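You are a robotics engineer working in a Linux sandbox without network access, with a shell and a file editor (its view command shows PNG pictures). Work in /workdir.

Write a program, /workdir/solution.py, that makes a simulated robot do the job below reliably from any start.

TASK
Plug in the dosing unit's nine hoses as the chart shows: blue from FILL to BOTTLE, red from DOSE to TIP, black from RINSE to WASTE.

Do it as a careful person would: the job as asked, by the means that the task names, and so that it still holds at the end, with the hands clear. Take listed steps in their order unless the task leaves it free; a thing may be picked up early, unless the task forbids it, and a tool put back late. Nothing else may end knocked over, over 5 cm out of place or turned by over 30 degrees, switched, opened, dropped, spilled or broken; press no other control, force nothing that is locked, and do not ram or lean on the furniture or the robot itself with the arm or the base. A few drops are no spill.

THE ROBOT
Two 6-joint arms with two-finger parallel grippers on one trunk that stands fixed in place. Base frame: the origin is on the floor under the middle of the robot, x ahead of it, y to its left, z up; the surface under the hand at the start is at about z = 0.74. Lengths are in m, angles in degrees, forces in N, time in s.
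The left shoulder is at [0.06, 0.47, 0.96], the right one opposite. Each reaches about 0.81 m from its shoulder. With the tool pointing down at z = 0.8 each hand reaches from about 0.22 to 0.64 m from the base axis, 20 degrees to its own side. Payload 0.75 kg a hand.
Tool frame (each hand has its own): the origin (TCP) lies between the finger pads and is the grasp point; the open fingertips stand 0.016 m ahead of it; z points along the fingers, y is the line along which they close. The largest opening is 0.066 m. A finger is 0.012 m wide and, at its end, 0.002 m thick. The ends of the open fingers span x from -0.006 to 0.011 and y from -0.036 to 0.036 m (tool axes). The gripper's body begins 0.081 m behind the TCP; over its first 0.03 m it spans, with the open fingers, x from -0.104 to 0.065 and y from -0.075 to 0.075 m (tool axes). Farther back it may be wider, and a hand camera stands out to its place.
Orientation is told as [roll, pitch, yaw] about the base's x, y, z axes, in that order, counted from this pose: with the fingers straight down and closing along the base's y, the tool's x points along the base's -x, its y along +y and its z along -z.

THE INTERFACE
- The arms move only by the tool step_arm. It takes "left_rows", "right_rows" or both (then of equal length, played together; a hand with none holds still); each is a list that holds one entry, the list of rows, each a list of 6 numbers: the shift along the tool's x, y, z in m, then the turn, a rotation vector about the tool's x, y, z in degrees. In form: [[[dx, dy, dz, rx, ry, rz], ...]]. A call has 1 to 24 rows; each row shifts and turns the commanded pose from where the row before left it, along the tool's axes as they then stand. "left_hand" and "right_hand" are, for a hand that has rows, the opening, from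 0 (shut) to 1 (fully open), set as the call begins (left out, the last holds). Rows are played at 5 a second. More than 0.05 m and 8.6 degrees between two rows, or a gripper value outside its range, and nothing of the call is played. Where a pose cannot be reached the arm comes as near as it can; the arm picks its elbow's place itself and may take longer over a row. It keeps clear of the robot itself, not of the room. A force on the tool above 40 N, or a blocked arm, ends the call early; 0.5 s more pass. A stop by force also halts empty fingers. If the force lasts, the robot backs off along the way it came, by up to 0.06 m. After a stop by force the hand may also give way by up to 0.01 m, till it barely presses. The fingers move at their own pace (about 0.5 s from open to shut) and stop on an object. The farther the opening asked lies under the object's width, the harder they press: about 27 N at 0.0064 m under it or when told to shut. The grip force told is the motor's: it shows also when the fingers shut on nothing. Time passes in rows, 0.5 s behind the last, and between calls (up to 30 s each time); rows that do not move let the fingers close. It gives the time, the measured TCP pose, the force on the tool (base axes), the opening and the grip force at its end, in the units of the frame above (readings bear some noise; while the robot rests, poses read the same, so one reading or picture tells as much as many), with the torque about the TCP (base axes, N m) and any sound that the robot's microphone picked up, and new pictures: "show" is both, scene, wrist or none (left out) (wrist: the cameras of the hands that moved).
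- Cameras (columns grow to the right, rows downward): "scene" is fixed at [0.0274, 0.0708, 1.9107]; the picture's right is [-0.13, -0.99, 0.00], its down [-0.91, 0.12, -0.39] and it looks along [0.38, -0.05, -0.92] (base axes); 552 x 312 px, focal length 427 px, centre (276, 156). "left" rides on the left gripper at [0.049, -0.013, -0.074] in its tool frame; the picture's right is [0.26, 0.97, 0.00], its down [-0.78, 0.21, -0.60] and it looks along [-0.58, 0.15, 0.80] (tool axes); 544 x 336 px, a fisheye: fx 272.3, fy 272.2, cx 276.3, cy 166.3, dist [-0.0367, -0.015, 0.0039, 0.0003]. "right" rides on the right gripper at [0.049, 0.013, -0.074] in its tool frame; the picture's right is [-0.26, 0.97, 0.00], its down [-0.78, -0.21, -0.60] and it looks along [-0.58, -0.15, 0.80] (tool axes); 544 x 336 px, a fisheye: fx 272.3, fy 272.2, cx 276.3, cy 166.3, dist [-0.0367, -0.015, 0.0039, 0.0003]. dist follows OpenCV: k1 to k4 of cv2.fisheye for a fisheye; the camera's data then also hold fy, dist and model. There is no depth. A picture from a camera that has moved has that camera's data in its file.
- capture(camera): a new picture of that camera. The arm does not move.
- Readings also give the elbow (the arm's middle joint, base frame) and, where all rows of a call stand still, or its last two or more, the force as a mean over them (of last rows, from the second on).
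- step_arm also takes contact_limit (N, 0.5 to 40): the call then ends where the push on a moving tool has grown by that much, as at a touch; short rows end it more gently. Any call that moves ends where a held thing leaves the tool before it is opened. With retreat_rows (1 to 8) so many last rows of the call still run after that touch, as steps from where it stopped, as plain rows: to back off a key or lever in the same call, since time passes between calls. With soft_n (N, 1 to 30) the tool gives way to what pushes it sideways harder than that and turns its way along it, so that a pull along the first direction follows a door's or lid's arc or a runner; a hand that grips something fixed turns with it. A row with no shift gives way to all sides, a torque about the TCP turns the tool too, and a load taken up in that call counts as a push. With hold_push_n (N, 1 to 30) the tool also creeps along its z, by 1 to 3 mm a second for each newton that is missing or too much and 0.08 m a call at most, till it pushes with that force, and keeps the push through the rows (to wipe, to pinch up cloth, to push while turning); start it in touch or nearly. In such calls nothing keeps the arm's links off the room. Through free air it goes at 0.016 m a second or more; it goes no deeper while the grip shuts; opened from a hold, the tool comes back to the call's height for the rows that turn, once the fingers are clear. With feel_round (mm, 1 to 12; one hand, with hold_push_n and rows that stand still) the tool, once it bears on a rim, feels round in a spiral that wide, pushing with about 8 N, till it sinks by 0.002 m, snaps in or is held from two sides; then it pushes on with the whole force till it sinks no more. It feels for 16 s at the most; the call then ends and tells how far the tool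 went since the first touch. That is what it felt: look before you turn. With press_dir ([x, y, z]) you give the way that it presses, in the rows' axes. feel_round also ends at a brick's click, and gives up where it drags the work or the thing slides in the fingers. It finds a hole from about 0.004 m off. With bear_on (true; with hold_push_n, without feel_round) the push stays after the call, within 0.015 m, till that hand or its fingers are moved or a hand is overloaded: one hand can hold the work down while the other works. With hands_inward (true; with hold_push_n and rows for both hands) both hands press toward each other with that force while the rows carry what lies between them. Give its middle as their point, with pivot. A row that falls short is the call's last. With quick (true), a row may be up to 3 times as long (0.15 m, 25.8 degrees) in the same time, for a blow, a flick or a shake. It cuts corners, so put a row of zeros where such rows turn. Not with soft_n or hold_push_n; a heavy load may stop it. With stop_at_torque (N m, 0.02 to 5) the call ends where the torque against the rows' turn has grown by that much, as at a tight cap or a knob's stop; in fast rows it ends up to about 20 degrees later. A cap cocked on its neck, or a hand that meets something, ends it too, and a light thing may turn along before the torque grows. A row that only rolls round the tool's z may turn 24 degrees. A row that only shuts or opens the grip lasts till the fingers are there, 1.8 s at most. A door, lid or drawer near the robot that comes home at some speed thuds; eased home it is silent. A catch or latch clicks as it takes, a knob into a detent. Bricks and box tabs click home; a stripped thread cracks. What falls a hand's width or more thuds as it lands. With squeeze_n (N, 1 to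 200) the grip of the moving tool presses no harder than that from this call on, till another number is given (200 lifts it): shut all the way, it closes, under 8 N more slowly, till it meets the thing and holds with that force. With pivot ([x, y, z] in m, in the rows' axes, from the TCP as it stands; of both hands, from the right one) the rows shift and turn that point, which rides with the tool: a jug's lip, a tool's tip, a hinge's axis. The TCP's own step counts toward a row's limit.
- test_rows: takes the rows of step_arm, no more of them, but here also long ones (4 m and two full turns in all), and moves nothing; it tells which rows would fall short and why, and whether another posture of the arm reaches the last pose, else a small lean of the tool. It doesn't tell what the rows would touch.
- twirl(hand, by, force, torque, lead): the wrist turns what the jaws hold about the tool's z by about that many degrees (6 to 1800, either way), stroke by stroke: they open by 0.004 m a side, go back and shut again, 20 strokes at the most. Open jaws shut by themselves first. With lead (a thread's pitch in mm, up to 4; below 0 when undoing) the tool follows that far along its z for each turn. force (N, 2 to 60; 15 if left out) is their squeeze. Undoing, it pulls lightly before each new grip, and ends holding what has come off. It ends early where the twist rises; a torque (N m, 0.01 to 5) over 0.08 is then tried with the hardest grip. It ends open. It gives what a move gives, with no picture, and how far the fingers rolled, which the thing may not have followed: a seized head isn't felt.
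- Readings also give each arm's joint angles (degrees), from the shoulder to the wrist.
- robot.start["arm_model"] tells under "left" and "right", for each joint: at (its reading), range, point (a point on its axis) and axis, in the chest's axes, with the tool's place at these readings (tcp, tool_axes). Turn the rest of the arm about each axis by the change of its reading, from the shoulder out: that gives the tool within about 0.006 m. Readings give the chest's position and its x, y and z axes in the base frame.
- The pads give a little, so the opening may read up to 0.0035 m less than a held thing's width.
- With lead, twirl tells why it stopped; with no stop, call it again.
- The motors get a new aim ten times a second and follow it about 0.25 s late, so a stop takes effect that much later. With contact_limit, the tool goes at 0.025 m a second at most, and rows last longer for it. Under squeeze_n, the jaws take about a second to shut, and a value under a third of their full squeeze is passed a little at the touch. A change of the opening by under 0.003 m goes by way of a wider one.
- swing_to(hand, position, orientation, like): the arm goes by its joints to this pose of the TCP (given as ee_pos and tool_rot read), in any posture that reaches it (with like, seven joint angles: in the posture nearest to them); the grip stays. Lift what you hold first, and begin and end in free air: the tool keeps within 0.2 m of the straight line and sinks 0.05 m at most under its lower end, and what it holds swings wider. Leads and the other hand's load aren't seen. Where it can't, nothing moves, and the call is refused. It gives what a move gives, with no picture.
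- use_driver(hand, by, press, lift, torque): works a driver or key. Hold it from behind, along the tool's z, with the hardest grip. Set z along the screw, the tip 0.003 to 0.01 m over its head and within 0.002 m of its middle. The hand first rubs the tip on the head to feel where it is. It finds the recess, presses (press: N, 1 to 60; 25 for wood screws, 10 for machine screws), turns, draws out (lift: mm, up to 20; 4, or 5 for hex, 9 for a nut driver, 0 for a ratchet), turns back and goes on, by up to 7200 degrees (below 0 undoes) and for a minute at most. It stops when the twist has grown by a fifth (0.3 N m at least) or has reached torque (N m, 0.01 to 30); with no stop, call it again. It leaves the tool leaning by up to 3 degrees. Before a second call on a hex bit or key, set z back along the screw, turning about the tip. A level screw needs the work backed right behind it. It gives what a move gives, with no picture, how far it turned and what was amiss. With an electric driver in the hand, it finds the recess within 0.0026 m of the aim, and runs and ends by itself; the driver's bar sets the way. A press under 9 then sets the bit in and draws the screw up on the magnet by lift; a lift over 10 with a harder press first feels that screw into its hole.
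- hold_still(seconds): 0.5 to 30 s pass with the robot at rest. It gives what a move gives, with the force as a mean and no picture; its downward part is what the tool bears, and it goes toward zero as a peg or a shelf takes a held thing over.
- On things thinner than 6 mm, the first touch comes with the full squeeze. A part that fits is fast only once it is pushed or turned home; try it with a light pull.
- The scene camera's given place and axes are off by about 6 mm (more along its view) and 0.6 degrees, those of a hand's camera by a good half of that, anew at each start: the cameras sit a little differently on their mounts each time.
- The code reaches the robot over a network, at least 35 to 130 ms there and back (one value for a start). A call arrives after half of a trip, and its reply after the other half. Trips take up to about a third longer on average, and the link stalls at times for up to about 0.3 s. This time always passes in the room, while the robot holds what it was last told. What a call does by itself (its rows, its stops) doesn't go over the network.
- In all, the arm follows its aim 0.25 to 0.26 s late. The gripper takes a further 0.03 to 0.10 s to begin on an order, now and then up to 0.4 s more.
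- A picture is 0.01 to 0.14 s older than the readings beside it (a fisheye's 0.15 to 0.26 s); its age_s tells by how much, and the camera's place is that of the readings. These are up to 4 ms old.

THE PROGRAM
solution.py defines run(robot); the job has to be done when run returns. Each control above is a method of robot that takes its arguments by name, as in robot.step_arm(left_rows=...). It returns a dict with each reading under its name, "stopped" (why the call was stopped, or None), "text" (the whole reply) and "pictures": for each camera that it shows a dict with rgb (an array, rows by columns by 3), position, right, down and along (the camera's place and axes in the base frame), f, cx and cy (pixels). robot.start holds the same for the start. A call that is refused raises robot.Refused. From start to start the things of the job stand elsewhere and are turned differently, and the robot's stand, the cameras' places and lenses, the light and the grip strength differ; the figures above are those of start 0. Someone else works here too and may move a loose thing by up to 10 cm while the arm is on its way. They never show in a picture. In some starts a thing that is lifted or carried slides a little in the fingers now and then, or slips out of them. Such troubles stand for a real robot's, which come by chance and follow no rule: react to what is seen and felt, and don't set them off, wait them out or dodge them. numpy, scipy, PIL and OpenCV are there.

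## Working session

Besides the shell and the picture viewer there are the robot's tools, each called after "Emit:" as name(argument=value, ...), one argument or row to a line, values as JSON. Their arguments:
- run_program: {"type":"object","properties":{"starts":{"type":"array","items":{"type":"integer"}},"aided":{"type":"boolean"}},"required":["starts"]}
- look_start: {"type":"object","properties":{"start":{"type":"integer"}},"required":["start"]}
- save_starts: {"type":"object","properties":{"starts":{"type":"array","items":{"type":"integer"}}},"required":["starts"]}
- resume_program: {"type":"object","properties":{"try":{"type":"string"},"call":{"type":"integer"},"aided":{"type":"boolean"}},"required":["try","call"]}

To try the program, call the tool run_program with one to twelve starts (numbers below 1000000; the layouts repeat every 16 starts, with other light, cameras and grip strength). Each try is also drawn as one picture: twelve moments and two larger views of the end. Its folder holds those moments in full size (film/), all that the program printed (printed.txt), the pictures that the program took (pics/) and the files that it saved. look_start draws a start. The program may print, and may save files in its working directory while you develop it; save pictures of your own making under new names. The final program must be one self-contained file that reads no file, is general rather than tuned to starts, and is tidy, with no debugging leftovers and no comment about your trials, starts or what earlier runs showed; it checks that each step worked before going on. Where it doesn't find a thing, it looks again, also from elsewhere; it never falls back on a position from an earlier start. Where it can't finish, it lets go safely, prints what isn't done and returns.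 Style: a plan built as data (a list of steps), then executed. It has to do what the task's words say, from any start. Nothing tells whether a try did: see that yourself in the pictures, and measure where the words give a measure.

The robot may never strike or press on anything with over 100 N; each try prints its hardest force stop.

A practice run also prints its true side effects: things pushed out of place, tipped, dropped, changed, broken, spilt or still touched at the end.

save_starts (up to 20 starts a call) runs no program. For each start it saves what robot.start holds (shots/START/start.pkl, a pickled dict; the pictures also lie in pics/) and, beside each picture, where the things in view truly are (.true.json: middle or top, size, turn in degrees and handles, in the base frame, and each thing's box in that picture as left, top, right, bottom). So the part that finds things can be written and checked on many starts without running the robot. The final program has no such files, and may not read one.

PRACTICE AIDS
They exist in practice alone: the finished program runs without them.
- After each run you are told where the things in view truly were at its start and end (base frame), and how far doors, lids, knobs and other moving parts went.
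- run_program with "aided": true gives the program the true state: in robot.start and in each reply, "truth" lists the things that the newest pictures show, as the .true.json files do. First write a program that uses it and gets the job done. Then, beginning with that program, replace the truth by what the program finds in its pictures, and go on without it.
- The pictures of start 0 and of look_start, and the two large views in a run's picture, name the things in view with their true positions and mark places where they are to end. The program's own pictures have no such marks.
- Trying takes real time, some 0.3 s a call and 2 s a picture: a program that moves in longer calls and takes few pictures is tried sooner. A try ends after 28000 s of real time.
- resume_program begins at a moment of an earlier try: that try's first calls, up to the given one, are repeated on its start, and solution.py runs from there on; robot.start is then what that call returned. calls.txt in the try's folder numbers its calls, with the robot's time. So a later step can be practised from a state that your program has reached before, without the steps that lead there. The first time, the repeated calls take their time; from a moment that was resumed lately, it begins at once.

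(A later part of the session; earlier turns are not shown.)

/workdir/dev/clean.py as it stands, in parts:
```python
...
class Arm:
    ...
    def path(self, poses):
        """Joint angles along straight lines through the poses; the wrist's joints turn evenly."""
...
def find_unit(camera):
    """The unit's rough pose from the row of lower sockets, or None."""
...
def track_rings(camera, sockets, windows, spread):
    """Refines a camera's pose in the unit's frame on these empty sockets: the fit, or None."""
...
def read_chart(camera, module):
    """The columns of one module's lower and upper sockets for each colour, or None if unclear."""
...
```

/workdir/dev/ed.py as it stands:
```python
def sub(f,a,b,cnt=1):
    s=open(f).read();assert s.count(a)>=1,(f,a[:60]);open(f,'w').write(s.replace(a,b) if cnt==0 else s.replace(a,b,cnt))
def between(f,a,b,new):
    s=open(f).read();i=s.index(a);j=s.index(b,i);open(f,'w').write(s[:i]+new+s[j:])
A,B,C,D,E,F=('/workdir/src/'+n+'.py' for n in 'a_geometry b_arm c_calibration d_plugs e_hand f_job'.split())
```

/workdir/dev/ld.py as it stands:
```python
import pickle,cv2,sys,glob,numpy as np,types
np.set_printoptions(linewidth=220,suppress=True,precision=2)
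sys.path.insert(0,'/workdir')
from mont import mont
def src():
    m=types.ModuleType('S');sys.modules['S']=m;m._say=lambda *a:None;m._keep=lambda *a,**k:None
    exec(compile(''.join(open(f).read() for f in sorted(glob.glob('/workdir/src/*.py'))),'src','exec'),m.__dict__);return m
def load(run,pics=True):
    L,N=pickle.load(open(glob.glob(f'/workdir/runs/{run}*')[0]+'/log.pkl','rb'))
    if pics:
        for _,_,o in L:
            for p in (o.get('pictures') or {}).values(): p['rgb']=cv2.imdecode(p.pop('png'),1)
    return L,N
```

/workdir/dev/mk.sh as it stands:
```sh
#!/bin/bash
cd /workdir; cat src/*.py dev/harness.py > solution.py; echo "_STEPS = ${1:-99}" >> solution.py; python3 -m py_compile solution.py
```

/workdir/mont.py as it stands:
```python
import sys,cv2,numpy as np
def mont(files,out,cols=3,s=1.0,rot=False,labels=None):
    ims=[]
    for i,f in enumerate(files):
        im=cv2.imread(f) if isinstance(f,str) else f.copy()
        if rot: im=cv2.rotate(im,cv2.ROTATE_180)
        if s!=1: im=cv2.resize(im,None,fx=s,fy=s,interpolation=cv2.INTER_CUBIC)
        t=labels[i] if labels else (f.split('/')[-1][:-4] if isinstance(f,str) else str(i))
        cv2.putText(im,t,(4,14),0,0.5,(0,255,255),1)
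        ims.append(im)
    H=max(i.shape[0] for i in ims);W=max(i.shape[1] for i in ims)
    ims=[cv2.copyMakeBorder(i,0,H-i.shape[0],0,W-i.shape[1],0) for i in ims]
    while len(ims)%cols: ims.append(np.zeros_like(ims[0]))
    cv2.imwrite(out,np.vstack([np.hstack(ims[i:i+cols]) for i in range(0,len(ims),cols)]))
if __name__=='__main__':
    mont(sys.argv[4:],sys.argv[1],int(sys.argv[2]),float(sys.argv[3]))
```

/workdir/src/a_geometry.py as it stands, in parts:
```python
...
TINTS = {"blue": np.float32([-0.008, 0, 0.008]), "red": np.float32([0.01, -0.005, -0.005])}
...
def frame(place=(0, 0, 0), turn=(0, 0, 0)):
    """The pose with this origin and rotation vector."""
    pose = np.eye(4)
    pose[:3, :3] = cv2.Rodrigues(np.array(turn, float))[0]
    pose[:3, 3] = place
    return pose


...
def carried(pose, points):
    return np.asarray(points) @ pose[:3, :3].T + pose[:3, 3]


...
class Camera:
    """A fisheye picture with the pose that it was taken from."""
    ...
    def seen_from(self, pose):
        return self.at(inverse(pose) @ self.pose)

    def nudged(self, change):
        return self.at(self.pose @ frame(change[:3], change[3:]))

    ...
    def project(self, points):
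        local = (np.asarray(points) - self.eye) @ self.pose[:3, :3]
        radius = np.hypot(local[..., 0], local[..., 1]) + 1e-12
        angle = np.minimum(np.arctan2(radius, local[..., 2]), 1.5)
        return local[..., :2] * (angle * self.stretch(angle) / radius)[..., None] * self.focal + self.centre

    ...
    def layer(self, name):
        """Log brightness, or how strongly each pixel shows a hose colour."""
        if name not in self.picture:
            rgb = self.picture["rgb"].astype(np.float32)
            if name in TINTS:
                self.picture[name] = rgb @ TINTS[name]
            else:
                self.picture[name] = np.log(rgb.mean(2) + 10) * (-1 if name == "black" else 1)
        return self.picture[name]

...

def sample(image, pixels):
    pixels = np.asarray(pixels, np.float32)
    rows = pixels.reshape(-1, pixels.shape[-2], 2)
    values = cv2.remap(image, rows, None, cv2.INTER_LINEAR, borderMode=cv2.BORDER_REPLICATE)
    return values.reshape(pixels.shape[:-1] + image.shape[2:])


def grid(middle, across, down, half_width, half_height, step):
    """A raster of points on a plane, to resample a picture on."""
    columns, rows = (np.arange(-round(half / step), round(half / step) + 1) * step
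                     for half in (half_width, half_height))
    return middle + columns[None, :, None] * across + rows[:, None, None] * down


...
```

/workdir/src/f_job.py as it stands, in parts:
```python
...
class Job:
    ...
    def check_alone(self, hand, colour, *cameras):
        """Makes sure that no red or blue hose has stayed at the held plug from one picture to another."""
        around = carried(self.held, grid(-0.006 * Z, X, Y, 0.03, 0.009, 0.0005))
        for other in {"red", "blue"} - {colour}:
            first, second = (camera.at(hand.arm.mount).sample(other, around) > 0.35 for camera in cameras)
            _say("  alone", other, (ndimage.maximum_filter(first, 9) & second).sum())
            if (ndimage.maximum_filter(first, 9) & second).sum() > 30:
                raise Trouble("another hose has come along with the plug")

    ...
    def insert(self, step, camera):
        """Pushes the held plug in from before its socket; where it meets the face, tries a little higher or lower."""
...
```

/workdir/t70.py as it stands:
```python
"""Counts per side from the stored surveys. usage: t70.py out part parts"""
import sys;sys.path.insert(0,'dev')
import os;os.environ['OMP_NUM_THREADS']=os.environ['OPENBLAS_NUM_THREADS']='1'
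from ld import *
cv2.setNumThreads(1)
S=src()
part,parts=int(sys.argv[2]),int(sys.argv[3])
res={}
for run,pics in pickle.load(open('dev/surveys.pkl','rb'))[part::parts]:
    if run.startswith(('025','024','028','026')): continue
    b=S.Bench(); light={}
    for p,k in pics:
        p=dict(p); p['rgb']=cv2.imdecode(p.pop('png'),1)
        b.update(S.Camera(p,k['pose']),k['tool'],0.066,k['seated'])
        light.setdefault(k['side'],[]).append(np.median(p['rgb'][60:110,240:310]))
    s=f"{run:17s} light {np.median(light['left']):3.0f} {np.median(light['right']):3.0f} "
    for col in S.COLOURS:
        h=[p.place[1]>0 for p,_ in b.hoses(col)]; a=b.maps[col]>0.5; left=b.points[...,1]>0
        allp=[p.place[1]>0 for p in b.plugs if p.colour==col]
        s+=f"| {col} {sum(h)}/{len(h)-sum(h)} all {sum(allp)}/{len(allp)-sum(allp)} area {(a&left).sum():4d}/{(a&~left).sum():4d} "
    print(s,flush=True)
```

```bash
cd /workdir && cat > t71.py <<'E'
"""Exposure, cast, grain and sharpness of the start pictures."""
import cv2,glob,numpy as np,sys,re,os
seen={}
for d in glob.glob('runs/*/pics')+glob.glob('shots/*/pics'):
    n=int(re.findall(r'(\d+)/pics',d)[0])
    if n in seen or not os.path.exists(d+'/000_left.png') or re.match(r'runs/0(24|25|26|28|1[0-9]|0)',d): continue
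    row=[]
    for side in ('left','right'):
        im=cv2.imread(f'{d}/000_{side}.png').astype(np.float32)[...,::-1]
        p=im[70:150,215:335].reshape(-1,3); m=np.median(p,0)
        g=im.mean(2); hp=g-cv2.GaussianBlur(g,(0,0),1.5)
        fing=np.r_[hp[230:300,20:60].ravel(),hp[230:300,480:520].ravel()]
        noise=1.48*np.median(np.abs(hp[70:150,215:335]))
        gx=np.hypot(*np.gradient(g)); g2=cv2.GaussianBlur(g,(0,0),2); gy=np.hypot(*np.gradient(g2))
        e=gy>np.percentile(gy,98); sharp=np.percentile(gx[e],80)/np.percentile(gy[e],80)
        row+=[m.mean(),(m[2]-m[0])/m.mean(),(m[1]-m.mean())/m.mean(),noise,sharp]
    seen[n]=(d.startswith('runs'),np.array(row))
ks=list(seen); A=np.array([seen[k][1] for k in ks]); print(len(ks),sum(seen[k][0] for k in ks))
for j,name in enumerate([s+' '+t for s in 'LR' for t in ('light','cast','green','noise','sharp')]):
    o=np.argsort(A[:,j]); f=lambda i:f"{ks[i]}{'*' if seen[ks[i]][0] else ''}:{A[i,j]:.3g}"
    print(name,' '.join(map(f,o[:5])),' ... ',' '.join(map(f,o[-6:])))
E
python3 t71.py
```

```text
90 56
L light 7:132 200002:134 200019:146 12:147 200009:148  ...  200000:214 59*:214 200005:222 3010*:223 200017:241 8009*:242
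L cast 200006:-0.171 97001*:-0.13 1000*:-0.124 48*:-0.123 200009:-0.115  ...  38*:0.1 6005*:0.104 12013*:0.11 3:0.116 200013:0.137 200016:0.251
L green 52*:-0.0245 200015:-0.0204 200006:-0.019 0*:-0.0186 2:-0.0171  ...  31009*:0.00795 6005*:0.0102 44*:0.0106 19*:0.0132 200016:0.0134 49*:0.0183
L noise 75014*:0.681 38*:0.699 70*:0.711 200006:0.873 9002*:0.98  ...  60*:2.66 10011*:2.69 41*:2.74 130014*:2.76 5:2.91 42*:3.04
L sharp 57*:1.79 6005*:1.85 9002*:1.86 11:1.87 8:1.88  ...  64004*:2.98 30*:2.99 39*:3.03 40*:3.04 33*:3.06 141007*:3.14
R light 200006:86.7 200012:97.3 12:97.7 200018:99 97001*:101  ...  200005:151 48*:153 54*:159 141007*:161 200000:164 47*:190
R cast 40*:-0.164 97001*:-0.159 200009:-0.122 9002*:-0.12 200004:-0.114  ...  26*:0.104 12013*:0.107 52*:0.13 141007*:0.137 6005*:0.138 12:0.174
R green 34*:-0.0367 12013*:-0.0357 45*:-0.031 35*:-0.0301 2:-0.0294  ...  200014:0.00313 7015*:0.00485 21*:0.00725 3010*:0.00998 6005*:0.0115 44*:0.0174
R noise 0*:0.78 13:0.824 6:0.862 53011*:0.91 4003*:0.931  ...  30*:2.48 7:2.51 200017:2.54 38*:2.55 21*:2.71 8009*:2.89
R sharp 2:1.83 8:1.84 5:1.86 30*:1.87 64004*:1.91  ...  11004*:2.92 78*:2.97 48*:3.02 4:3.02 54*:3.03 8009*:3.05
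```

Emit:
save_starts(
  starts=[200020,200021,200022,200023,200024,200025,200026,200027,200028,200029,200030,200031,200032,200033,200034,200035,200036,200037,200038,200039],
)

```text
shots/200020: start.pkl, pics/000_scene.true.json, pics/000_right.true.json, pics/000_left.true.json
shots/200021: start.pkl, pics/000_scene.true.json, pics/000_right.true.json, pics/000_left.true.json
shots/200022: start.pkl, pics/000_scene.true.json, pics/000_right.true.json, pics/000_left.true.json
shots/200023: start.pkl, pics/000_scene.true.json, pics/000_right.true.json, pics/000_left.true.json
shots/200024: start.pkl, pics/000_scene.true.json, pics/000_right.true.json, pics/000_left.true.json
shots/200025: start.pkl, pics/000_scene.true.json, pics/000_right.true.json, pics/000_left.true.json
shots/200026: start.pkl, pics/000_scene.true.json, pics/000_right.true.json, pics/000_left.true.json
shots/200027: start.pkl, pics/000_scene.true.json, pics/000_right.true.json, pics/000_left.true.json
shots/200028: start.pkl, pics/000_scene.true.json, pics/000_right.true.json, pics/000_left.true.json
shots/200029: start.pkl, pics/000_scene.true.json, pics/000_right.true.json, pics/000_left.true.json
shots/200030: start.pkl, pics/000_scene.true.json, pics/000_right.true.json, pics/000_left.true.json
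shots/200031: start.pkl, pics/000_scene.true.json, pics/000_right.true.json, pics/000_left.true.json
shots/200032: start.pkl, pics/000_scene.true.json, pics/000_right.true.json, pics/000_left.true.json
shots/200033: start.pkl, pics/000_scene.true.json, pics/000_right.true.json, pics/000_left.true.json
shots/200034: start.pkl, pics/000_scene.true.json, pics/000_right.true.json, pics/000_left.true.json
shots/200035: start.pkl, pics/000_scene.true.json, pics/000_right.true.json, pics/000_left.true.json
shots/200036: start.pkl, pics/000_scene.true.json, pics/000_right.true.json, pics/000_left.true.json
shots/200037: start.pkl, pics/000_scene.true.json, pics/000_right.true.json, pics/000_left.true.json
shots/200038: start.pkl, pics/000_scene.true.json, pics/000_right.true.json, pics/000_left.true.json
shots/200039: start.pkl, pics/000_scene.true.json, pics/000_right.true.json, pics/000_left.true.json
```

Emit:
save_starts(
  starts=[200040,200041,200042,200043,200044,200045,200046,200047,200048,200049,200050,200051,200052,200053,200054,200055,200056,200057,200058,200059],
)

```text
shots/200040: start.pkl, pics/000_scene.true.json, pics/000_right.true.json, pics/000_left.true.json
shots/200041: start.pkl, pics/000_scene.true.json, pics/000_right.true.json, pics/000_left.true.json
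shots/200042: start.pkl, pics/000_scene.true.json, pics/000_right.true.json, pics/000_left.true.json
shots/200043: start.pkl, pics/000_scene.true.json, pics/000_right.true.json, pics/000_left.true.json
shots/200044: start.pkl, pics/000_scene.true.json, pics/000_right.true.json, pics/000_left.true.json
shots/200045: start.pkl, pics/000_scene.true.json, pics/000_right.true.json, pics/000_left.true.json
shots/200046: start.pkl, pics/000_scene.true.json, pics/000_right.true.json, pics/000_left.true.json
shots/200047: start.pkl, pics/000_scene.true.json, pics/000_right.true.json, pics/000_left.true.json
shots/200048: start.pkl, pics/000_scene.true.json, pics/000_right.true.json, pics/000_left.true.json
shots/200049: start.pkl, pics/000_scene.true.json, pics/000_right.true.json, pics/000_left.true.json
shots/200050: start.pkl, pics/000_scene.true.json, pics/000_right.true.json, pics/000_left.true.json
shots/200051: start.pkl, pics/000_scene.true.json, pics/000_right.true.json, pics/000_left.true.json
shots/200052: start.pkl, pics/000_scene.true.json, pics/000_right.true.json, pics/000_left.true.json
shots/200053: start.pkl, pics/000_scene.true.json, pics/000_right.true.json, pics/000_left.true.json
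shots/200054: start.pkl, pics/000_scene.true.json, pics/000_right.true.json, pics/000_left.true.json
shots/200055: start.pkl, pics/000_scene.true.json, pics/000_right.true.json, pics/000_left.true.json
shots/200056: start.pkl, pics/000_scene.true.json, pics/000_right.true.json, pics/000_left.true.json
shots/200057: start.pkl, pics/000_scene.true.json, pics/000_right.true.json, pics/000_left.true.json
shots/200058: start.pkl, pics/000_scene.true.json, pics/000_right.true.json, pics/000_left.true.json
shots/200059: start.pkl, pics/000_scene.true.json, pics/000_right.true.json, pics/000_left.true.json
```

Emit:
save_starts(
  starts=[200060,200061,200062,200063,200064,200065,200066,200067,200068,200069,200070,200071,200072,200073,200074,200075,200076,200077,200078,200079],
)

```text
shots/200060: start.pkl, pics/000_scene.true.json, pics/000_right.true.json, pics/000_left.true.json
shots/200061: start.pkl, pics/000_scene.true.json, pics/000_right.true.json, pics/000_left.true.json
shots/200062: start.pkl, pics/000_scene.true.json, pics/000_right.true.json, pics/000_left.true.json
shots/200063: start.pkl, pics/000_scene.true.json, pics/000_right.true.json, pics/000_left.true.json
shots/200064: start.pkl, pics/000_scene.true.json, pics/000_right.true.json, pics/000_left.true.json
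shots/200065: start.pkl, pics/000_scene.true.json, pics/000_right.true.json, pics/000_left.true.json
shots/200066: start.pkl, pics/000_scene.true.json, pics/000_right.true.json, pics/000_left.true.json
shots/200067: start.pkl, pics/000_scene.true.json, pics/000_right.true.json, pics/000_left.true.json
shots/200068: start.pkl, pics/000_scene.true.json, pics/000_right.true.json, pics/000_left.true.json
shots/200069: start.pkl, pics/000_scene.true.json, pics/000_right.true.json, pics/000_left.true.json
shots/200070: start.pkl, pics/000_scene.true.json, pics/000_right.true.json, pics/000_left.true.json
shots/200071: start.pkl, pics/000_scene.true.json, pics/000_right.true.json, pics/000_left.true.json
shots/200072: start.pkl, pics/000_scene.true.json, pics/000_right.true.json, pics/000_left.true.json
shots/200073: start.pkl, pics/000_scene.true.json, pics/000_right.true.json, pics/000_left.true.json
shots/200074: start.pkl, pics/000_scene.true.json, pics/000_right.true.json, pics/000_left.true.json
shots/200075: start.pkl, pics/000_scene.true.json, pics/000_right.true.json, pics/000_left.true.json
shots/200076: start.pkl, pics/000_scene.true.json, pics/000_right.true.json, pics/000_left.true.json
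shots/200077: start.pkl, pics/000_scene.true.json, pics/000_right.true.json, pics/000_left.true.json
shots/200078: start.pkl, pics/000_scene.true.json, pics/000_right.true.json, pics/000_left.true.json
shots/200079: start.pkl, pics/000_scene.true.json, pics/000_right.true.json, pics/000_left.true.json
```

Emit:
save_starts(
  starts=[200080,200081,200082,200083,200084,200085,200086,200087,200088,200089,200090,200091,200092,200093,200094,200095,200096,200097,200098,200099],
)

```text
shots/200080: start.pkl, pics/000_scene.true.json, pics/000_right.true.json, pics/000_left.true.json
shots/200081: start.pkl, pics/000_scene.true.json, pics/000_right.true.json, pics/000_left.true.json
shots/200082: start.pkl, pics/000_scene.true.json, pics/000_right.true.json, pics/000_left.true.json
shots/200083: start.pkl, pics/000_scene.true.json, pics/000_right.true.json, pics/000_left.true.json
shots/200084: start.pkl, pics/000_scene.true.json, pics/000_right.true.json, pics/000_left.true.json
shots/200085: start.pkl, pics/000_scene.true.json, pics/000_right.true.json, pics/000_left.true.json
shots/200086: start.pkl, pics/000_scene.true.json, pics/000_right.true.json, pics/000_left.true.json
shots/200087: start.pkl, pics/000_scene.true.json, pics/000_right.true.json, pics/000_left.true.json
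shots/200088: start.pkl, pics/000_scene.true.json, pics/000_right.true.json, pics/000_left.true.json
shots/200089: start.pkl, pics/000_scene.true.json, pics/000_right.true.json, pics/000_left.true.json
shots/200090: start.pkl, pics/000_scene.true.json, pics/000_right.true.json, pics/000_left.true.json
shots/200091: start.pkl, pics/000_scene.true.json, pics/000_right.true.json, pics/000_left.true.json
shots/200092: start.pkl, pics/000_scene.true.json, pics/000_right.true.json, pics/000_left.true.json
shots/200093: start.pkl, pics/000_scene.true.json, pics/000_right.true.json, pics/000_left.true.json
shots/200094: start.pkl, pics/000_scene.true.json, pics/000_right.true.json, pics/000_left.true.json
shots/200095: start.pkl, pics/000_scene.true.json, pics/000_right.true.json, pics/000_left.true.json
shots/200096: start.pkl, pics/000_scene.true.json, pics/000_right.true.json, pics/000_left.true.json
shots/200097: start.pkl, pics/000_scene.true.json, pics/000_right.true.json, pics/000_left.true.json
shots/200098: start.pkl, pics/000_scene.true.json, pics/000_right.true.json, pics/000_left.true.json
shots/200099: start.pkl, pics/000_scene.true.json, pics/000_right.true.json, pics/000_left.true.json
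```

Emit:
save_starts(
  starts=[200100,200101,200102,200103,200104,200105,200106,200107,200108,200109,200110,200111,200112,200113,200114,200115,200116,200117,200118,200119],
)

```text
shots/200100: start.pkl, pics/000_scene.true.json, pics/000_right.true.json, pics/000_left.true.json
shots/200101: start.pkl, pics/000_scene.true.json, pics/000_right.true.json, pics/000_left.true.json
shots/200102: start.pkl, pics/000_scene.true.json, pics/000_right.true.json, pics/000_left.true.json
shots/200103: start.pkl, pics/000_scene.true.json, pics/000_right.true.json, pics/000_left.true.json
shots/200104: start.pkl, pics/000_scene.true.json, pics/000_right.true.json, pics/000_left.true.json
shots/200105: start.pkl, pics/000_scene.true.json, pics/000_right.true.json, pics/000_left.true.json
shots/200106: start.pkl, pics/000_scene.true.json, pics/000_right.true.json, pics/000_left.true.json
shots/200107: start.pkl, pics/000_scene.true.json, pics/000_right.true.json, pics/000_left.true.json
shots/200108: start.pkl, pics/000_scene.true.json, pics/000_right.true.json, pics/000_left.true.json
shots/200109: start.pkl, pics/000_scene.true.json, pics/000_right.true.json, pics/000_left.true.json
shots/200110: start.pkl, pics/000_scene.true.json, pics/000_right.true.json, pics/000_left.true.json
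shots/200111: start.pkl, pics/000_scene.true.json, pics/000_right.true.json, pics/000_left.true.json
shots/200112: start.pkl, pics/000_scene.true.json, pics/000_right.true.json, pics/000_left.true.json
shots/200113: start.pkl, pics/000_scene.true.json, pics/000_right.true.json, pics/000_left.true.json
shots/200114: start.pkl, pics/000_scene.true.json, pics/000_right.true.json, pics/000_left.true.json
shots/200115: start.pkl, pics/000_scene.true.json, pics/000_right.true.json, pics/000_left.true.json
shots/200116: start.pkl, pics/000_scene.true.json, pics/000_right.true.json, pics/000_left.true.json
shots/200117: start.pkl, pics/000_scene.true.json, pics/000_right.true.json, pics/000_left.true.json
shots/200118: start.pkl, pics/000_scene.true.json, pics/000_right.true.json, pics/000_left.true.json
shots/200119: start.pkl, pics/000_scene.true.json, pics/000_right.true.json, pics/000_left.true.json
```

```bash
cd /workdir && python3 t71.py
```

```text
190 56
L light 200083:124 200092:129 200081:132 7:132 200002:134  ...  200088:217 200005:222 3010*:223 200036:227 200017:241 8009*:242
L cast 200080:-0.196 200006:-0.171 200096:-0.167 97001*:-0.13 200070:-0.129  ...  3:0.116 200036:0.119 200100:0.127 200013:0.137 200021:0.197 200016:0.251
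L green 200080:-0.0298 52*:-0.0245 200039:-0.0242 200119:-0.0211 200015:-0.0204  ...  44*:0.0106 19*:0.0132 200016:0.0134 200032:0.0161 200092:0.0181 49*:0.0183
L noise 75014*:0.681 38*:0.699 70*:0.711 200006:0.873 200104:0.902  ...  200043:2.88 200035:2.88 200044:2.88 200076:2.9 5:2.91 42*:3.04
L sharp 200105:1.74 200065:1.78 57*:1.79 200030:1.84 200087:1.84  ...  39*:3.03 40*:3.04 33*:3.06 200107:3.09 200113:3.12 141007*:3.14
R light 200056:85.3 200006:86.7 200082:95.3 200104:95.3 200087:96  ...  200072:160 200041:160 141007*:161 200000:164 200043:165 47*:190
R cast 40*:-0.164 97001*:-0.159 200082:-0.126 200009:-0.122 9002*:-0.12  ...  52*:0.13 141007*:0.137 6005*:0.138 200076:0.148 200077:0.162 12:0.174
R green 200068:-0.0442 200036:-0.0419 34*:-0.0367 12013*:-0.0357 200114:-0.0351  ...  3010*:0.00998 200046:0.011 6005*:0.0115 200069:0.0127 200077:0.0129 44*:0.0174
R noise 200020:0.733 200092:0.746 0*:0.78 13:0.824 200077:0.834  ...  21*:2.71 200068:2.78 8009*:2.89 200072:2.92 200027:2.99 200055:3.1
R sharp 2:1.83 8:1.84 5:1.86 200030:1.87 30*:1.87  ...  48*:3.02 4:3.02 54*:3.03 200036:3.04 200075:3.04 8009*:3.05
```

```bash
cd /workdir && python3 - <<'E'
from mont import mont
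import glob
fs=[];lab=[]
for n,s in ((119005,'left'),(200017,'left'),(200036,'left'),(200016,'left'),(200021,'left'),(200080,'left'),(200006,'right'),(200056,'right'),(200077,'right'),(200105,'left'),(200055,'right'),(200068,'right')):
    d=(glob.glob(f'shots/{n}/pics')+glob.glob(f'runs/*start{n}/pics'))[0]
    fs.append(f'{d}/000_{s}.png');lab.append(f'{n} {s}')
mont(fs,'v/a.png',4,0.75,labels=lab)
E
```

```text
(no output)
```

View /workdir/v/a.png

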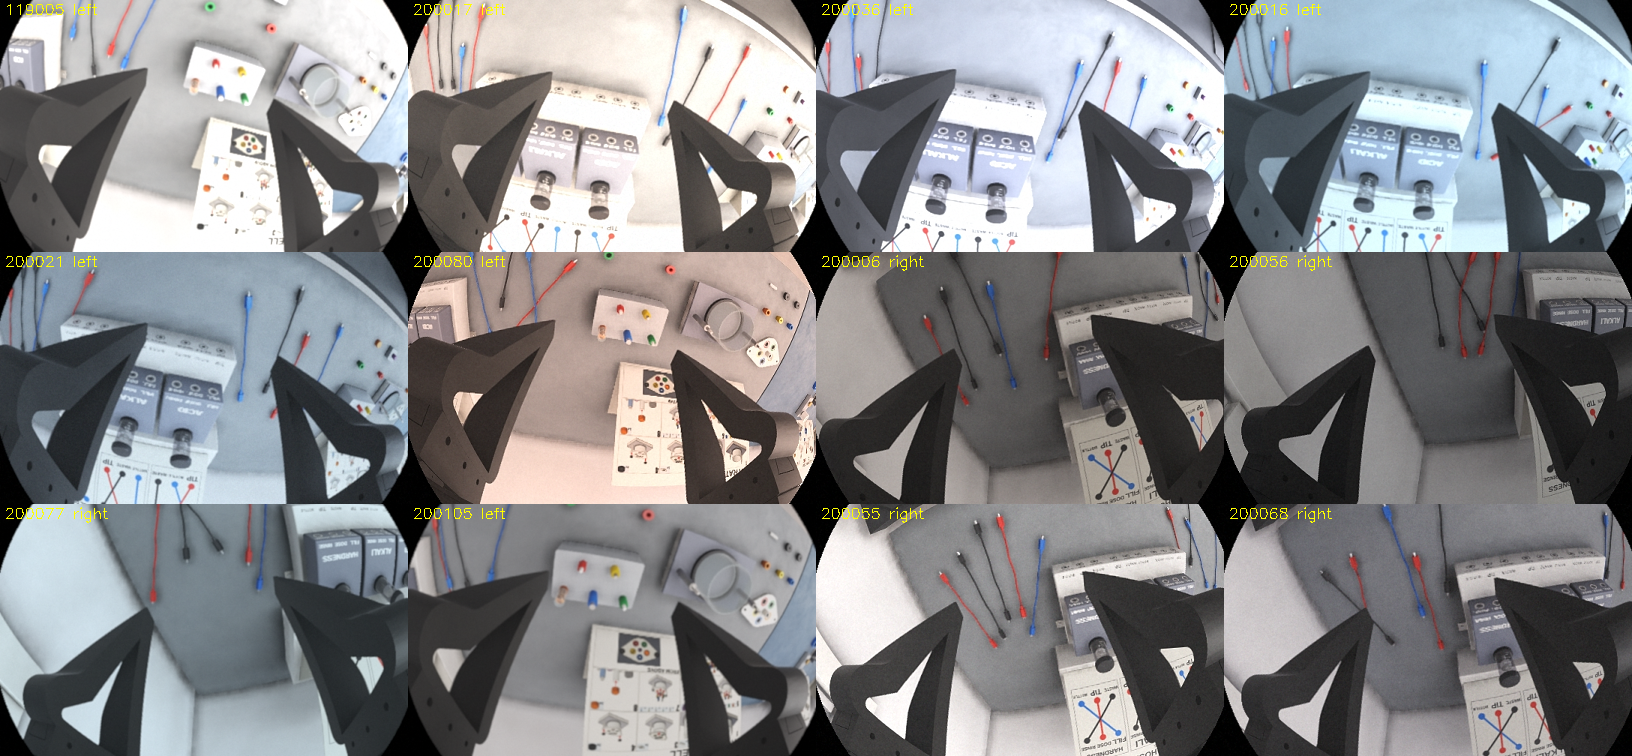

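```bash
cd /workdir && python3 - <<'E'
import sys;sys.path.insert(0,'dev')
from ed import *
sub(A,'''self.picture[name] = rgb @ TINTS[name]''','''self.picture[name] = balanced(rgb) @ TINTS[name]''')
sub(A,'''def sample(image, pixels):''','''def balanced(rgb):
    """A picture without its colour cast, as most of what is in view is grey. Burnt-out parts stay white."""
    pixels = rgb[::4, ::4].reshape(-1, 3)
    pixels = pixels[(pixels.min(1) > 15) & (pixels.max(1) < 250)]
    cast = np.median(pixels / pixels.mean(1, keepdims=True), 0)
    return np.minimum(rgb / cast, 255 / cast.max())


def sample(image, pixels):''')
E
cat > t72.py <<'E'
"""check_alone replayed: old layers against new ones."""
import sys;sys.path.insert(0,'dev')
from ld import *
from scipy import ndimage
import os
S=src()
def old(rgb,name):
    rgb=rgb.astype(np.float32);own=0 if name=='red' else 2
    return (rgb[...,own]-(rgb[...,1]+rgb[...,2-own])/2)/100
for run in sys.argv[1:]:
    if not os.path.exists(f'runs/{run}/log.pkl'): continue
    L,N=pickle.load(open(f'runs/{run}/log.pkl','rb'))
    H=[];res=[];casts=[]
    fresh=False
    for kind,c,k in N:
        if kind=='plug': fresh=True;H=[]
        if kind=='held' and fresh:
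            H.append((c,k))
            if len(H)==2:
                fresh=False
                around=S.carried(H[0][1]['plug'],S.grid(-0.006*S.Z,S.X,S.Y,0.03,0.009,0.0005))
                cams=[]
                for c_,k_ in H:
                    p=dict(L[c_][2]['pictures'][k_['side']]);p['rgb']=cv2.imdecode(p.pop('png'),1);cams.append(S.Camera(p,k_['pose']))
                for other in {'red','blue'}-{k['colour']}:
                    v=[]
                    for f in (lambda cam:S.sample(old(cam.picture['rgb'],other),cam.project(around)),lambda cam:cam.sample(other,around)):
                        a,b=(f(cam) for cam in cams)
                        m=np.sort(np.minimum(ndimage.maximum_filter(a,9),b).ravel())
                        v.append(m[-31])
                    res.append((*v,c,other))
    print(run,'old',[(round(float(r[0]),2),r[2],r[3]) for r in sorted(res,key=lambda r:-r[0])[:2]],'new',[(round(float(r[1]),2),r[2],r[3]) for r in sorted(res,key=lambda r:-r[1])[:2]],flush=True)
E
python3 t72.py 023_start38 028_start38 $(ls runs | grep -E "^02[79]_")
```

```text
023_start38 old [(0.38, 570, 'red'), (0.14, 149, 'red')] new [(0.44, 570, 'red'), (0.1, 149, 'red')]
028_start38 old [(0.11, 65, 'blue'), (0.01, 32, 'red')] new [(0.12, 32, 'red'), (0.01, 65, 'blue')]
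027_start19 old [(0.06, 444, 'blue'), (0.06, 512, 'blue')] new [(0.03, 181, 'red'), (0.03, 548, 'red')]
027_start21 old [(0.14, 44, 'red'), (0.14, 79, 'red')] new [(0.07, 44, 'red'), (0.06, 149, 'red')]
027_start23 old [(0.07, 440, 'blue'), (0.06, 510, 'blue')] new [(0.05, 143, 'red'), (0.03, 440, 'blue')]
027_start26 old [(0.13, 530, 'blue'), (0.12, 460, 'blue')] new [(0.05, 183, 'blue'), (0.04, 530, 'blue')]
027_start30 old [(0.1, 471, 'blue'), (0.1, 518, 'blue')] new [(0.05, 186, 'blue'), (0.05, 334, 'red')]
027_start49 old [(0.15, 144, 'red'), (0.15, 326, 'red')] new [(0.07, 326, 'red'), (0.05, 144, 'red')]
027_start54 old [(0.06, 149, 'red'), (0.06, 526, 'blue')] new [(0.07, 149, 'red'), (0.05, 493, 'red')]
027_start57 old [(0.1, 81, 'red'), (0.1, 552, 'red')] new [(0.05, 350, 'red'), (0.05, 152, 'red')]
027_start59 old [(0.07, 282, 'blue'), (0.06, 527, 'blue')] new [(0.03, 527, 'blue'), (0.03, 457, 'blue')]
027_start60 old [(0.12, 551, 'blue'), (0.12, 472, 'blue')] new [(0.07, 551, 'red'), (0.05, 156, 'red')]
027_start70 old [(0.1, 145, 'red'), (0.07, 312, 'red')] new [(0.08, 145, 'red'), (0.04, 312, 'red')]
027_start78 old [(0.05, 523, 'blue'), (0.05, 481, 'blue')] new [(0.03, 383, 'red'), (0.03, 383, 'blue')]
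029_start1000 old [(0.2, 590, 'red'), (0.18, 553, 'red')] new [(0.05, 553, 'blue'), (0.04, 520, 'blue')]
029_start10011 old [(0.07, 536, 'blue'), (0.07, 464, 'blue')] new [(0.04, 536, 'red'), (0.04, 43, 'red')]
029_start11004 old [(0.16, 459, 'blue'), (0.16, 529, 'blue')] new [(0.12, 327, 'red'), (0.05, 156, 'red')]
029_start12013 old [(0.17, 476, 'blue'), (0.17, 541, 'blue')] new [(0.04, 577, 'red'), (0.04, 376, 'blue')]
029_start2017 old [(0.09, 138, 'red'), (0.09, 305, 'red')] new [(0.06, 305, 'red'), (0.03, 624, 'red')]
029_start3010 old [(0.16, 43, 'red'), (0.15, 601, 'red')] new [(0.07, 43, 'red'), (0.06, 569, 'red')]
029_start4003 old [(0.07, 520, 'blue'), (0.07, 551, 'blue')] new [(0.04, 551, 'red'), (0.04, 520, 'red')]
029_start5012 old [(0.08, 153, 'red'), (0.05, 595, 'red')] new [(0.07, 153, 'red'), (0.02, 527, 'red')]
029_start6005 old [(0.09, 277, 'blue'), (0.09, 441, 'blue')] new [(0.04, 178, 'red'), (0.04, 543, 'blue')]
029_start7015 old [(0.11, 544, 'red'), (0.09, 74, 'red')] new [(0.05, 138, 'red'), (0.05, 509, 'red')]
029_start8009 old [(0.13, 471, 'red'), (0.11, 420, 'red')] new [(0.08, 471, 'red'), (0.05, 309, 'red')]
029_start9002 old [(0.17, 339, 'red'), (0.16, 379, 'red')] new [(0.1, 339, 'red'), (0.04, 198, 'red')]
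```

```bash
cd /workdir && python3 - <<'E'
import sys;sys.path.insert(0,'dev')
from ed import *
sub(F,'sample(other, around) > 0.35','sample(other, around) > 0.3')
E
(python3 t70.py a 0 2 > v/c0.txt & python3 t70.py a 1 2 > v/c1.txt; wait); cat v/c0.txt v/c1.txt | sort -k3 -n > v/new2.txt; grep -v "blue 4/2 .*red 2/4 .*black 2/4 " v/new2.txt; python3 - <<'E'
import pickle,glob,numpy as np
o=[]
for f in sorted(glob.glob('/workdir/runs/02[79]_*/log.pkl')+glob.glob('/workdir/runs/031*/log.pkl')):
    L,N=pickle.load(open(f,'rb'))
    print(f.split('/')[3],[(c,k['module'],round(float(k['score']),2)) for kind,c,k in N if kind=='chart'])
E
```

```text
019_start29       light 134 118 | blue 3/2 all 5/2 area 1912/ 695 | red 2/3 all 2/3 area  692/1510 | black 2/5 all 2/5 area 1477/1916 
021_start46       light 144 120 | blue 4/2 all 4/2 area 1944/ 639 | red 2/4 all 2/4 area  894/1685 | black 1/4 all 3/4 area 1652/1456 
019_start28       light 146 122 | blue 3/2 all 5/2 area 1837/ 714 | red 2/4 all 2/4 area  852/1681 | black 2/5 all 2/5 area 1666/1801 
020_start1        light 148 124 | blue 5/2 all 5/2 area 2058/ 650 | red 2/4 all 2/4 area  972/1687 | black 2/4 all 2/5 area 1596/1814 
029_start5012     light 150 115 | blue 4/2 all 4/2 area 1397/ 750 | red 2/4 all 2/4 area  836/1648 | black 2/3 all 2/4 area  973/1584 
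020_start0        light 152 102 | blue 3/2 all 5/2 area 1880/ 644 | red 2/4 all 2/4 area  912/1710 | black 2/4 all 4/4 area 1626/1221 
023_start43       light 152 117 | blue 4/2 all 4/2 area 1529/ 737 | red 2/4 all 2/4 area  819/1567 | black 2/5 all 3/6 area 1105/1751 
029_start9002     light 152 115 | blue 4/2 all 4/2 area 1551/ 754 | red 2/4 all 2/4 area  825/1552 | black 2/6 all 2/6 area 1204/1760 
019_start25       light 156 130 | blue 4/2 all 4/2 area 1775/ 781 | red 2/4 all 2/4 area  793/1672 | black 2/5 all 2/5 area 1489/1578 
027_start57       light 156 148 | blue 4/2 all 4/2 area 1602/ 823 | red 2/4 all 2/4 area  857/1636 | black 2/5 all 2/6 area 1055/1730 
019_start31       light 158 156 | blue 3/2 all 4/2 area 1694/ 748 | red 2/4 all 2/4 area  782/1797 | black 2/4 all 4/4 area 1254/1769 
023_start62       light 159 150 | blue 4/2 all 4/2 area 1507/ 683 | red 2/4 all 2/4 area  824/1693 | black 2/3 all 2/4 area 1075/1713 
021_start42       light 160 124 | blue 3/2 all 4/2 area 1816/ 770 | red 2/4 all 2/4 area  908/1658 | black 2/6 all 3/6 area 1327/1558 
027_start26       light 160 142 | blue 4/2 all 4/2 area 1623/ 775 | red 2/4 all 2/4 area  850/1654 | black 2/5 all 2/5 area 1036/1770 
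021_start41       light 167 126 | blue 4/2 all 5/2 area 1992/ 751 | red 2/4 all 2/4 area  882/1669 | black 3/4 all 3/5 area 1072/1511 
021_start35       light 170 140 | blue 3/2 all 4/2 area 1764/ 726 | red 2/4 all 2/4 area  808/1683 | black 2/3 all 3/3 area 1351/1748 
021_start37       light 176 130 | blue 4/2 all 4/2 area 1985/ 609 | red 2/3 all 2/3 area  926/1432 | black 2/4 all 3/5 area 1223/1738 
022_start37       light 178 129 | blue 4/2 all 4/2 area 1696/ 608 | red 2/4 all 2/4 area  913/1603 | black 2/5 all 3/5 area  987/1731 
021_start34       light 179 128 | blue 4/2 all 4/2 area 2055/ 740 | red 2/4 all 2/4 area 1152/1653 | black 2/3 all 2/4 area 1290/1818 
029_start12013    light 179 118 | blue 4/2 all 4/2 area 1538/ 733 | red 2/3 all 2/3 area  868/1529 | black 2/5 all 2/6 area 1125/1705 
027_start21       light 181 178 | blue 4/2 all 4/2 area 1672/ 784 | red 2/4 all 2/4 area  917/1719 | black 2/5 all 3/7 area 1021/1817 
019_start27       light 182 140 | blue 5/2 all 5/2 area 2026/ 749 | red 2/4 all 2/4 area  791/1607 | black 2/4 all 4/4 area 1451/2159 
027_start60       light 188 150 | blue 4/2 all 4/2 area 1518/ 800 | red 2/4 all 2/4 area  838/1628 | black 2/5 all 2/5 area 1232/1812 
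021_start44       light 192 135 | blue 3/2 all 5/2 area 1993/ 771 | red 2/4 all 2/4 area  969/1643 | black 2/4 all 2/5 area 1382/1908 
023_start52       light 194 136 | blue 4/2 all 4/2 area 1745/ 749 | red 2/4 all 2/4 area  896/1671 | black 2/3 all 3/4 area  944/1557 
029_start1000     light 194 153 | blue 4/2 all 4/2 area 1693/ 590 | red 2/4 all 2/4 area  884/1669 | black 2/3 all 3/3 area 1180/1520 
029_start11004    light 195 125 | blue 4/2 all 4/2 area 1574/ 748 | red 2/4 all 2/4 area  879/1537 | black 2/5 all 2/5 area 1144/1965 
031_start119005   light 254 131 | blue 4/2 all 4/2 area 1572/ 708 | red 2/3 all 2/3 area  791/1516 | black 2/5 all 2/5 area 1133/1978 
027_start19 [(3, 0, 1.0), (3, 1, 1.1), (3, 2, 1.13)]
027_start21 [(3, 0, 0.89), (3, 1, 1.01), (3, 2, 1.02)]
027_start23 [(3, 0, 0.97), (3, 1, 1.07), (3, 2, 1.08)]
027_start26 [(3, 0, 0.87), (3, 1, 0.97), (3, 2, 1.07)]
027_start30 [(3, 0, 1.1), (3, 1, 1.18), (3, 2, 1.2)]
027_start49 [(3, 0, 0.87), (3, 1, 1.01), (3, 2, 1.04)]
027_start54 [(3, 0, 0.98), (3, 1, 1.05), (3, 2, 1.05)]
027_start57 [(3, 0, 1.01), (3, 1, 1.1), (3, 2, 0.13), (9, 2, 0.79)]
027_start59 [(3, 0, 0.87), (3, 1, 0.98), (3, 2, 0.36), (9, 2, 0.69)]
027_start60 [(3, 0, 0.99), (3, 1, 1.11), (3, 2, 1.13)]
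027_start70 [(3, 0, 0.93), (3, 1, 1.03), (3, 2, 0.19), (9, 2, 0.78)]
027_start78 [(3, 0, 1.03), (3, 1, 1.11), (3, 2, 1.12)]
029_start1000 [(3, 0, 0.98), (3, 1, 1.07), (3, 2, 0.21), (9, 2, 0.54)]
029_start10011 [(3, 0, 0.94), (3, 1, 1.04), (3, 2, 0.5)]
029_start11004 [(3, 0, 0.87), (3, 1, 0.95), (3, 2, 0.97)]
029_start12013 [(3, 0, 0.86), (3, 1, 0.95), (3, 2, 0.03), (9, 2, 0.81)]
029_start2017 [(3, 0, 0.97), (3, 1, 1.06), (3, 2, 1.1)]
029_start3010 [(3, 0, 0.89), (3, 1, 1.01), (3, 2, 1.02)]
029_start4003 [(3, 0, 0.89), (3, 1, 1.01), (3, 2, 1.04)]
029_start5012 [(3, 0, 0.93), (3, 1, 1.0), (3, 2, 0.14), (9, 2, 0.83)]
029_start6005 [(3, 0, 0.88), (3, 1, 0.95), (3, 2, 0.99)]
029_start7015 [(3, 0, 0.87), (3, 1, 0.95), (3, 2, 0.99)]
029_start8009 [(3, 0, 0.76), (3, 1, 0.91), (3, 2, 1.0)]
029_start9002 [(3, 0, 1.02), (3, 1, 1.09), (3, 2, 1.06)]
031_start119005 [(3, 0, 0.53), (3, 1, 0.69), (3, 2, 0.01), (9, 2, 0.41)]
```

```bash
cd /workdir && cat > t73.py <<'E'
"""The chart's marks in the first looks."""
import sys;sys.path.insert(0,'dev')
from ld import *
from scipy.spatial.transform import Rotation
import os
S=src()
if not os.path.exists('dev/charts.pkl'):
    out=[]
    for run in sorted(r for r in os.listdir('runs') if r[:3] in('027','029','031')):
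        L,N=pickle.load(open(f'runs/{run}/log.pkl','rb'))
        for side in ('left','right'):
            c=[i for i,(_,_,o) in enumerate(L) if i>0 and side in (o.get('pictures') or {})][0]
            p=dict(L[c][2]['pictures'][side]);p['rgb']=cv2.imdecode(p.pop('png'),1)
            pose=S.frame(p['position']);pose[:3,:3]=Rotation.from_matrix(np.array([p[k] for k in ('right','down','along')]).T).as_matrix()
            cam=S.Camera(dict(p),pose);u=S.find_unit(cam)
            if u is None: print(run,side,'no unit');continue
            cam=cam.seen_from(u);fit=S.track_rings(cam,range(18),(0.014,0.005),(0.02,0.06))
            if fit is None: print(run,side,'no fit');continue
            out.append((run,side,p,cam.nudged(fit.x).pose))
    pickle.dump(out,open('dev/charts.pkl','wb'))
for run,side,p,pose in pickle.load(open('dev/charts.pkl','rb')):
    got=[];S._keep=lambda kind,**k:got.append(k)
    r=[S.read_chart(S.Camera(dict(p),pose),m) for m in range(3)]
    print(f'{run:16s}',side[0],' '.join(f"{k['module']}:{k['score']:5.2f} {''.join(map(str,k['lower']))}{''.join(map(str,k['upper']))}" for k in got),end='\n' if side=='right' else '  |  ')
E
python3 t73.py
```

```text
027_start19      l 0: 1.02 102012 1: 1.10 021012 2: 1.12 210012  |  027_start19      r 0: 0.96 102012 1: 1.02 021012 2: 1.15 210012
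027_start21      l 0: 0.89 102012 1: 1.01 021012 2: 0.99 210012  |  027_start21      r 0: 0.87 102012 1: 0.97 021012 2: 1.11 210012
027_start23      l 0: 0.99 102012 1: 1.09 021012 2: 1.09 210012  |  027_start23      r 0: 0.98 102012 1: 1.06 021012 2: 1.15 210012
027_start26      l 0: 0.91 102012 1: 1.02 021012 2: 1.13 210012  |  027_start26      r 0: 0.89 102012 1: 1.00 021012 2: 0.96 210012
027_start30      l 0: 1.08 102012 1: 1.16 021012 2: 1.18 210012  |  027_start30      r 0: 0.89 102012 1: 0.99 021012 2: 1.07 210012
027_start49      l 0: 0.88 102012 1: 1.03 021012 2: 1.05 210012  |  027_start49      r 0: 0.87 102012 1: 0.93 021012 2: 1.10 210012
027_start54      l 0: 0.97 102012 1: 1.05 021012 2: 1.04 210012  |  027_start54      r 0: 0.87 102012 1: 0.96 021012 2: 1.10 210012
027_start57      l 0: 0.98 102012 1: 1.06 021012 2: 0.08 210012  |  027_start57      r 0: 0.98 102012 1: 1.04 021012 2: 1.14 210012
027_start59      l 0: 0.87 102012 1: 0.97 021012 2: 0.33 210012  |  027_start59      r 0: 0.87 102012 1: 1.03 021012 2: 1.10 210012
027_start60      l 0: 1.00 102012 1: 1.12 021012 2: 1.13 210012  |  027_start60      r 0: 0.89 102012 1: 0.97 021012 2: 0.06 012012
027_start70      l 0: 0.92 102012 1: 1.02 021012 2: 0.16 210012  |  027_start70      r 0: 0.85 102012 1: 0.95 021012 2: 1.09 210012
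027_start78      l 0: 1.02 102012 1: 1.10 021012 2: 1.11 210012  |  027_start78      r 0: 0.95 102012 1: 1.01 021012 2: 1.14 210012
029_start1000    l 0: 0.93 102012 1: 1.03 021012 2: 0.03 120120  |  029_start1000    r 0: 0.81 102012 1: 0.90 021012 2: 1.01 210012
029_start10011   l 0: 0.95 102012 1: 1.05 021012 2: 0.49 210012  |  029_start10011   r 0: 0.90 102012 1: 1.00 021012 2: 1.10 210012
029_start11004   l 0: 0.78 102012 1: 0.88 021012 2: 0.94 210012  |  029_start11004   r 0: 0.95 102012 1: 1.05 021012 2: 0.05 102012
029_start12013   l 0: 0.89 102012 1: 1.00 021012 2: 0.10 012012  |  029_start12013   r 0: 0.86 102012 1: 0.98 021012 2: 1.12 210012
029_start2017    l 0: 0.96 102012 1: 1.07 021012 2: 1.12 210012  |  029_start2017    r 0: 0.88 102012 1: 0.97 021012 2: 1.09 210012
029_start3010    l 0: 0.91 102012 1: 1.02 021012 2: 1.08 210012  |  029_start3010    r 0: 0.85 102012 1: 0.97 021012 2: 0.07 210012
029_start4003    l 0: 0.91 102012 1: 1.03 021012 2: 1.07 210012  |  029_start4003    r 0: 0.93 102012 1: 1.01 021012 2: 1.14 210012
029_start5012    l 0: 0.92 102012 1: 1.00 021012 2: 0.11 210012  |  029_start5012    r 0: 0.96 102012 1: 1.02 021012 2: 1.14 210012
029_start6005    l 0: 0.89 102012 1: 0.98 021012 2: 1.01 210012  |  029_start6005    r 0: 0.96 102012 1: 1.02 021012 2: 1.15 210012
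029_start7015    l 0: 0.86 102012 1: 0.93 021012 2: 0.96 210012  |  029_start7015    r 0: 0.75 102012 1: 0.86 021012 2: 1.05 210012
029_start8009    l 0: 0.79 102012 1: 0.94 021012 2: 1.06 210012  |  029_start8009    r 0: 0.78 102012 1: 0.88 021012 2: 1.05 210012
029_start9002    l 0: 0.99 102012 1: 1.06 021012 2: 1.01 210012  |  029_start9002    r 0: 0.89 102012 1: 0.99 021012 2: 0.04 210012
031_start119005  l 0: 0.68 102012 1: 0.83 021012 2: 0.00 012021  |  031_start119005  r 0: 0.90 102012 1: 1.01 021012 2: 1.10 210012
```

```bash
cd /workdir && python3 dev/names.py; dev/mk.sh; cp -r src dev/src_v9
```

```text
undefined {} {}
unused ['run']
```

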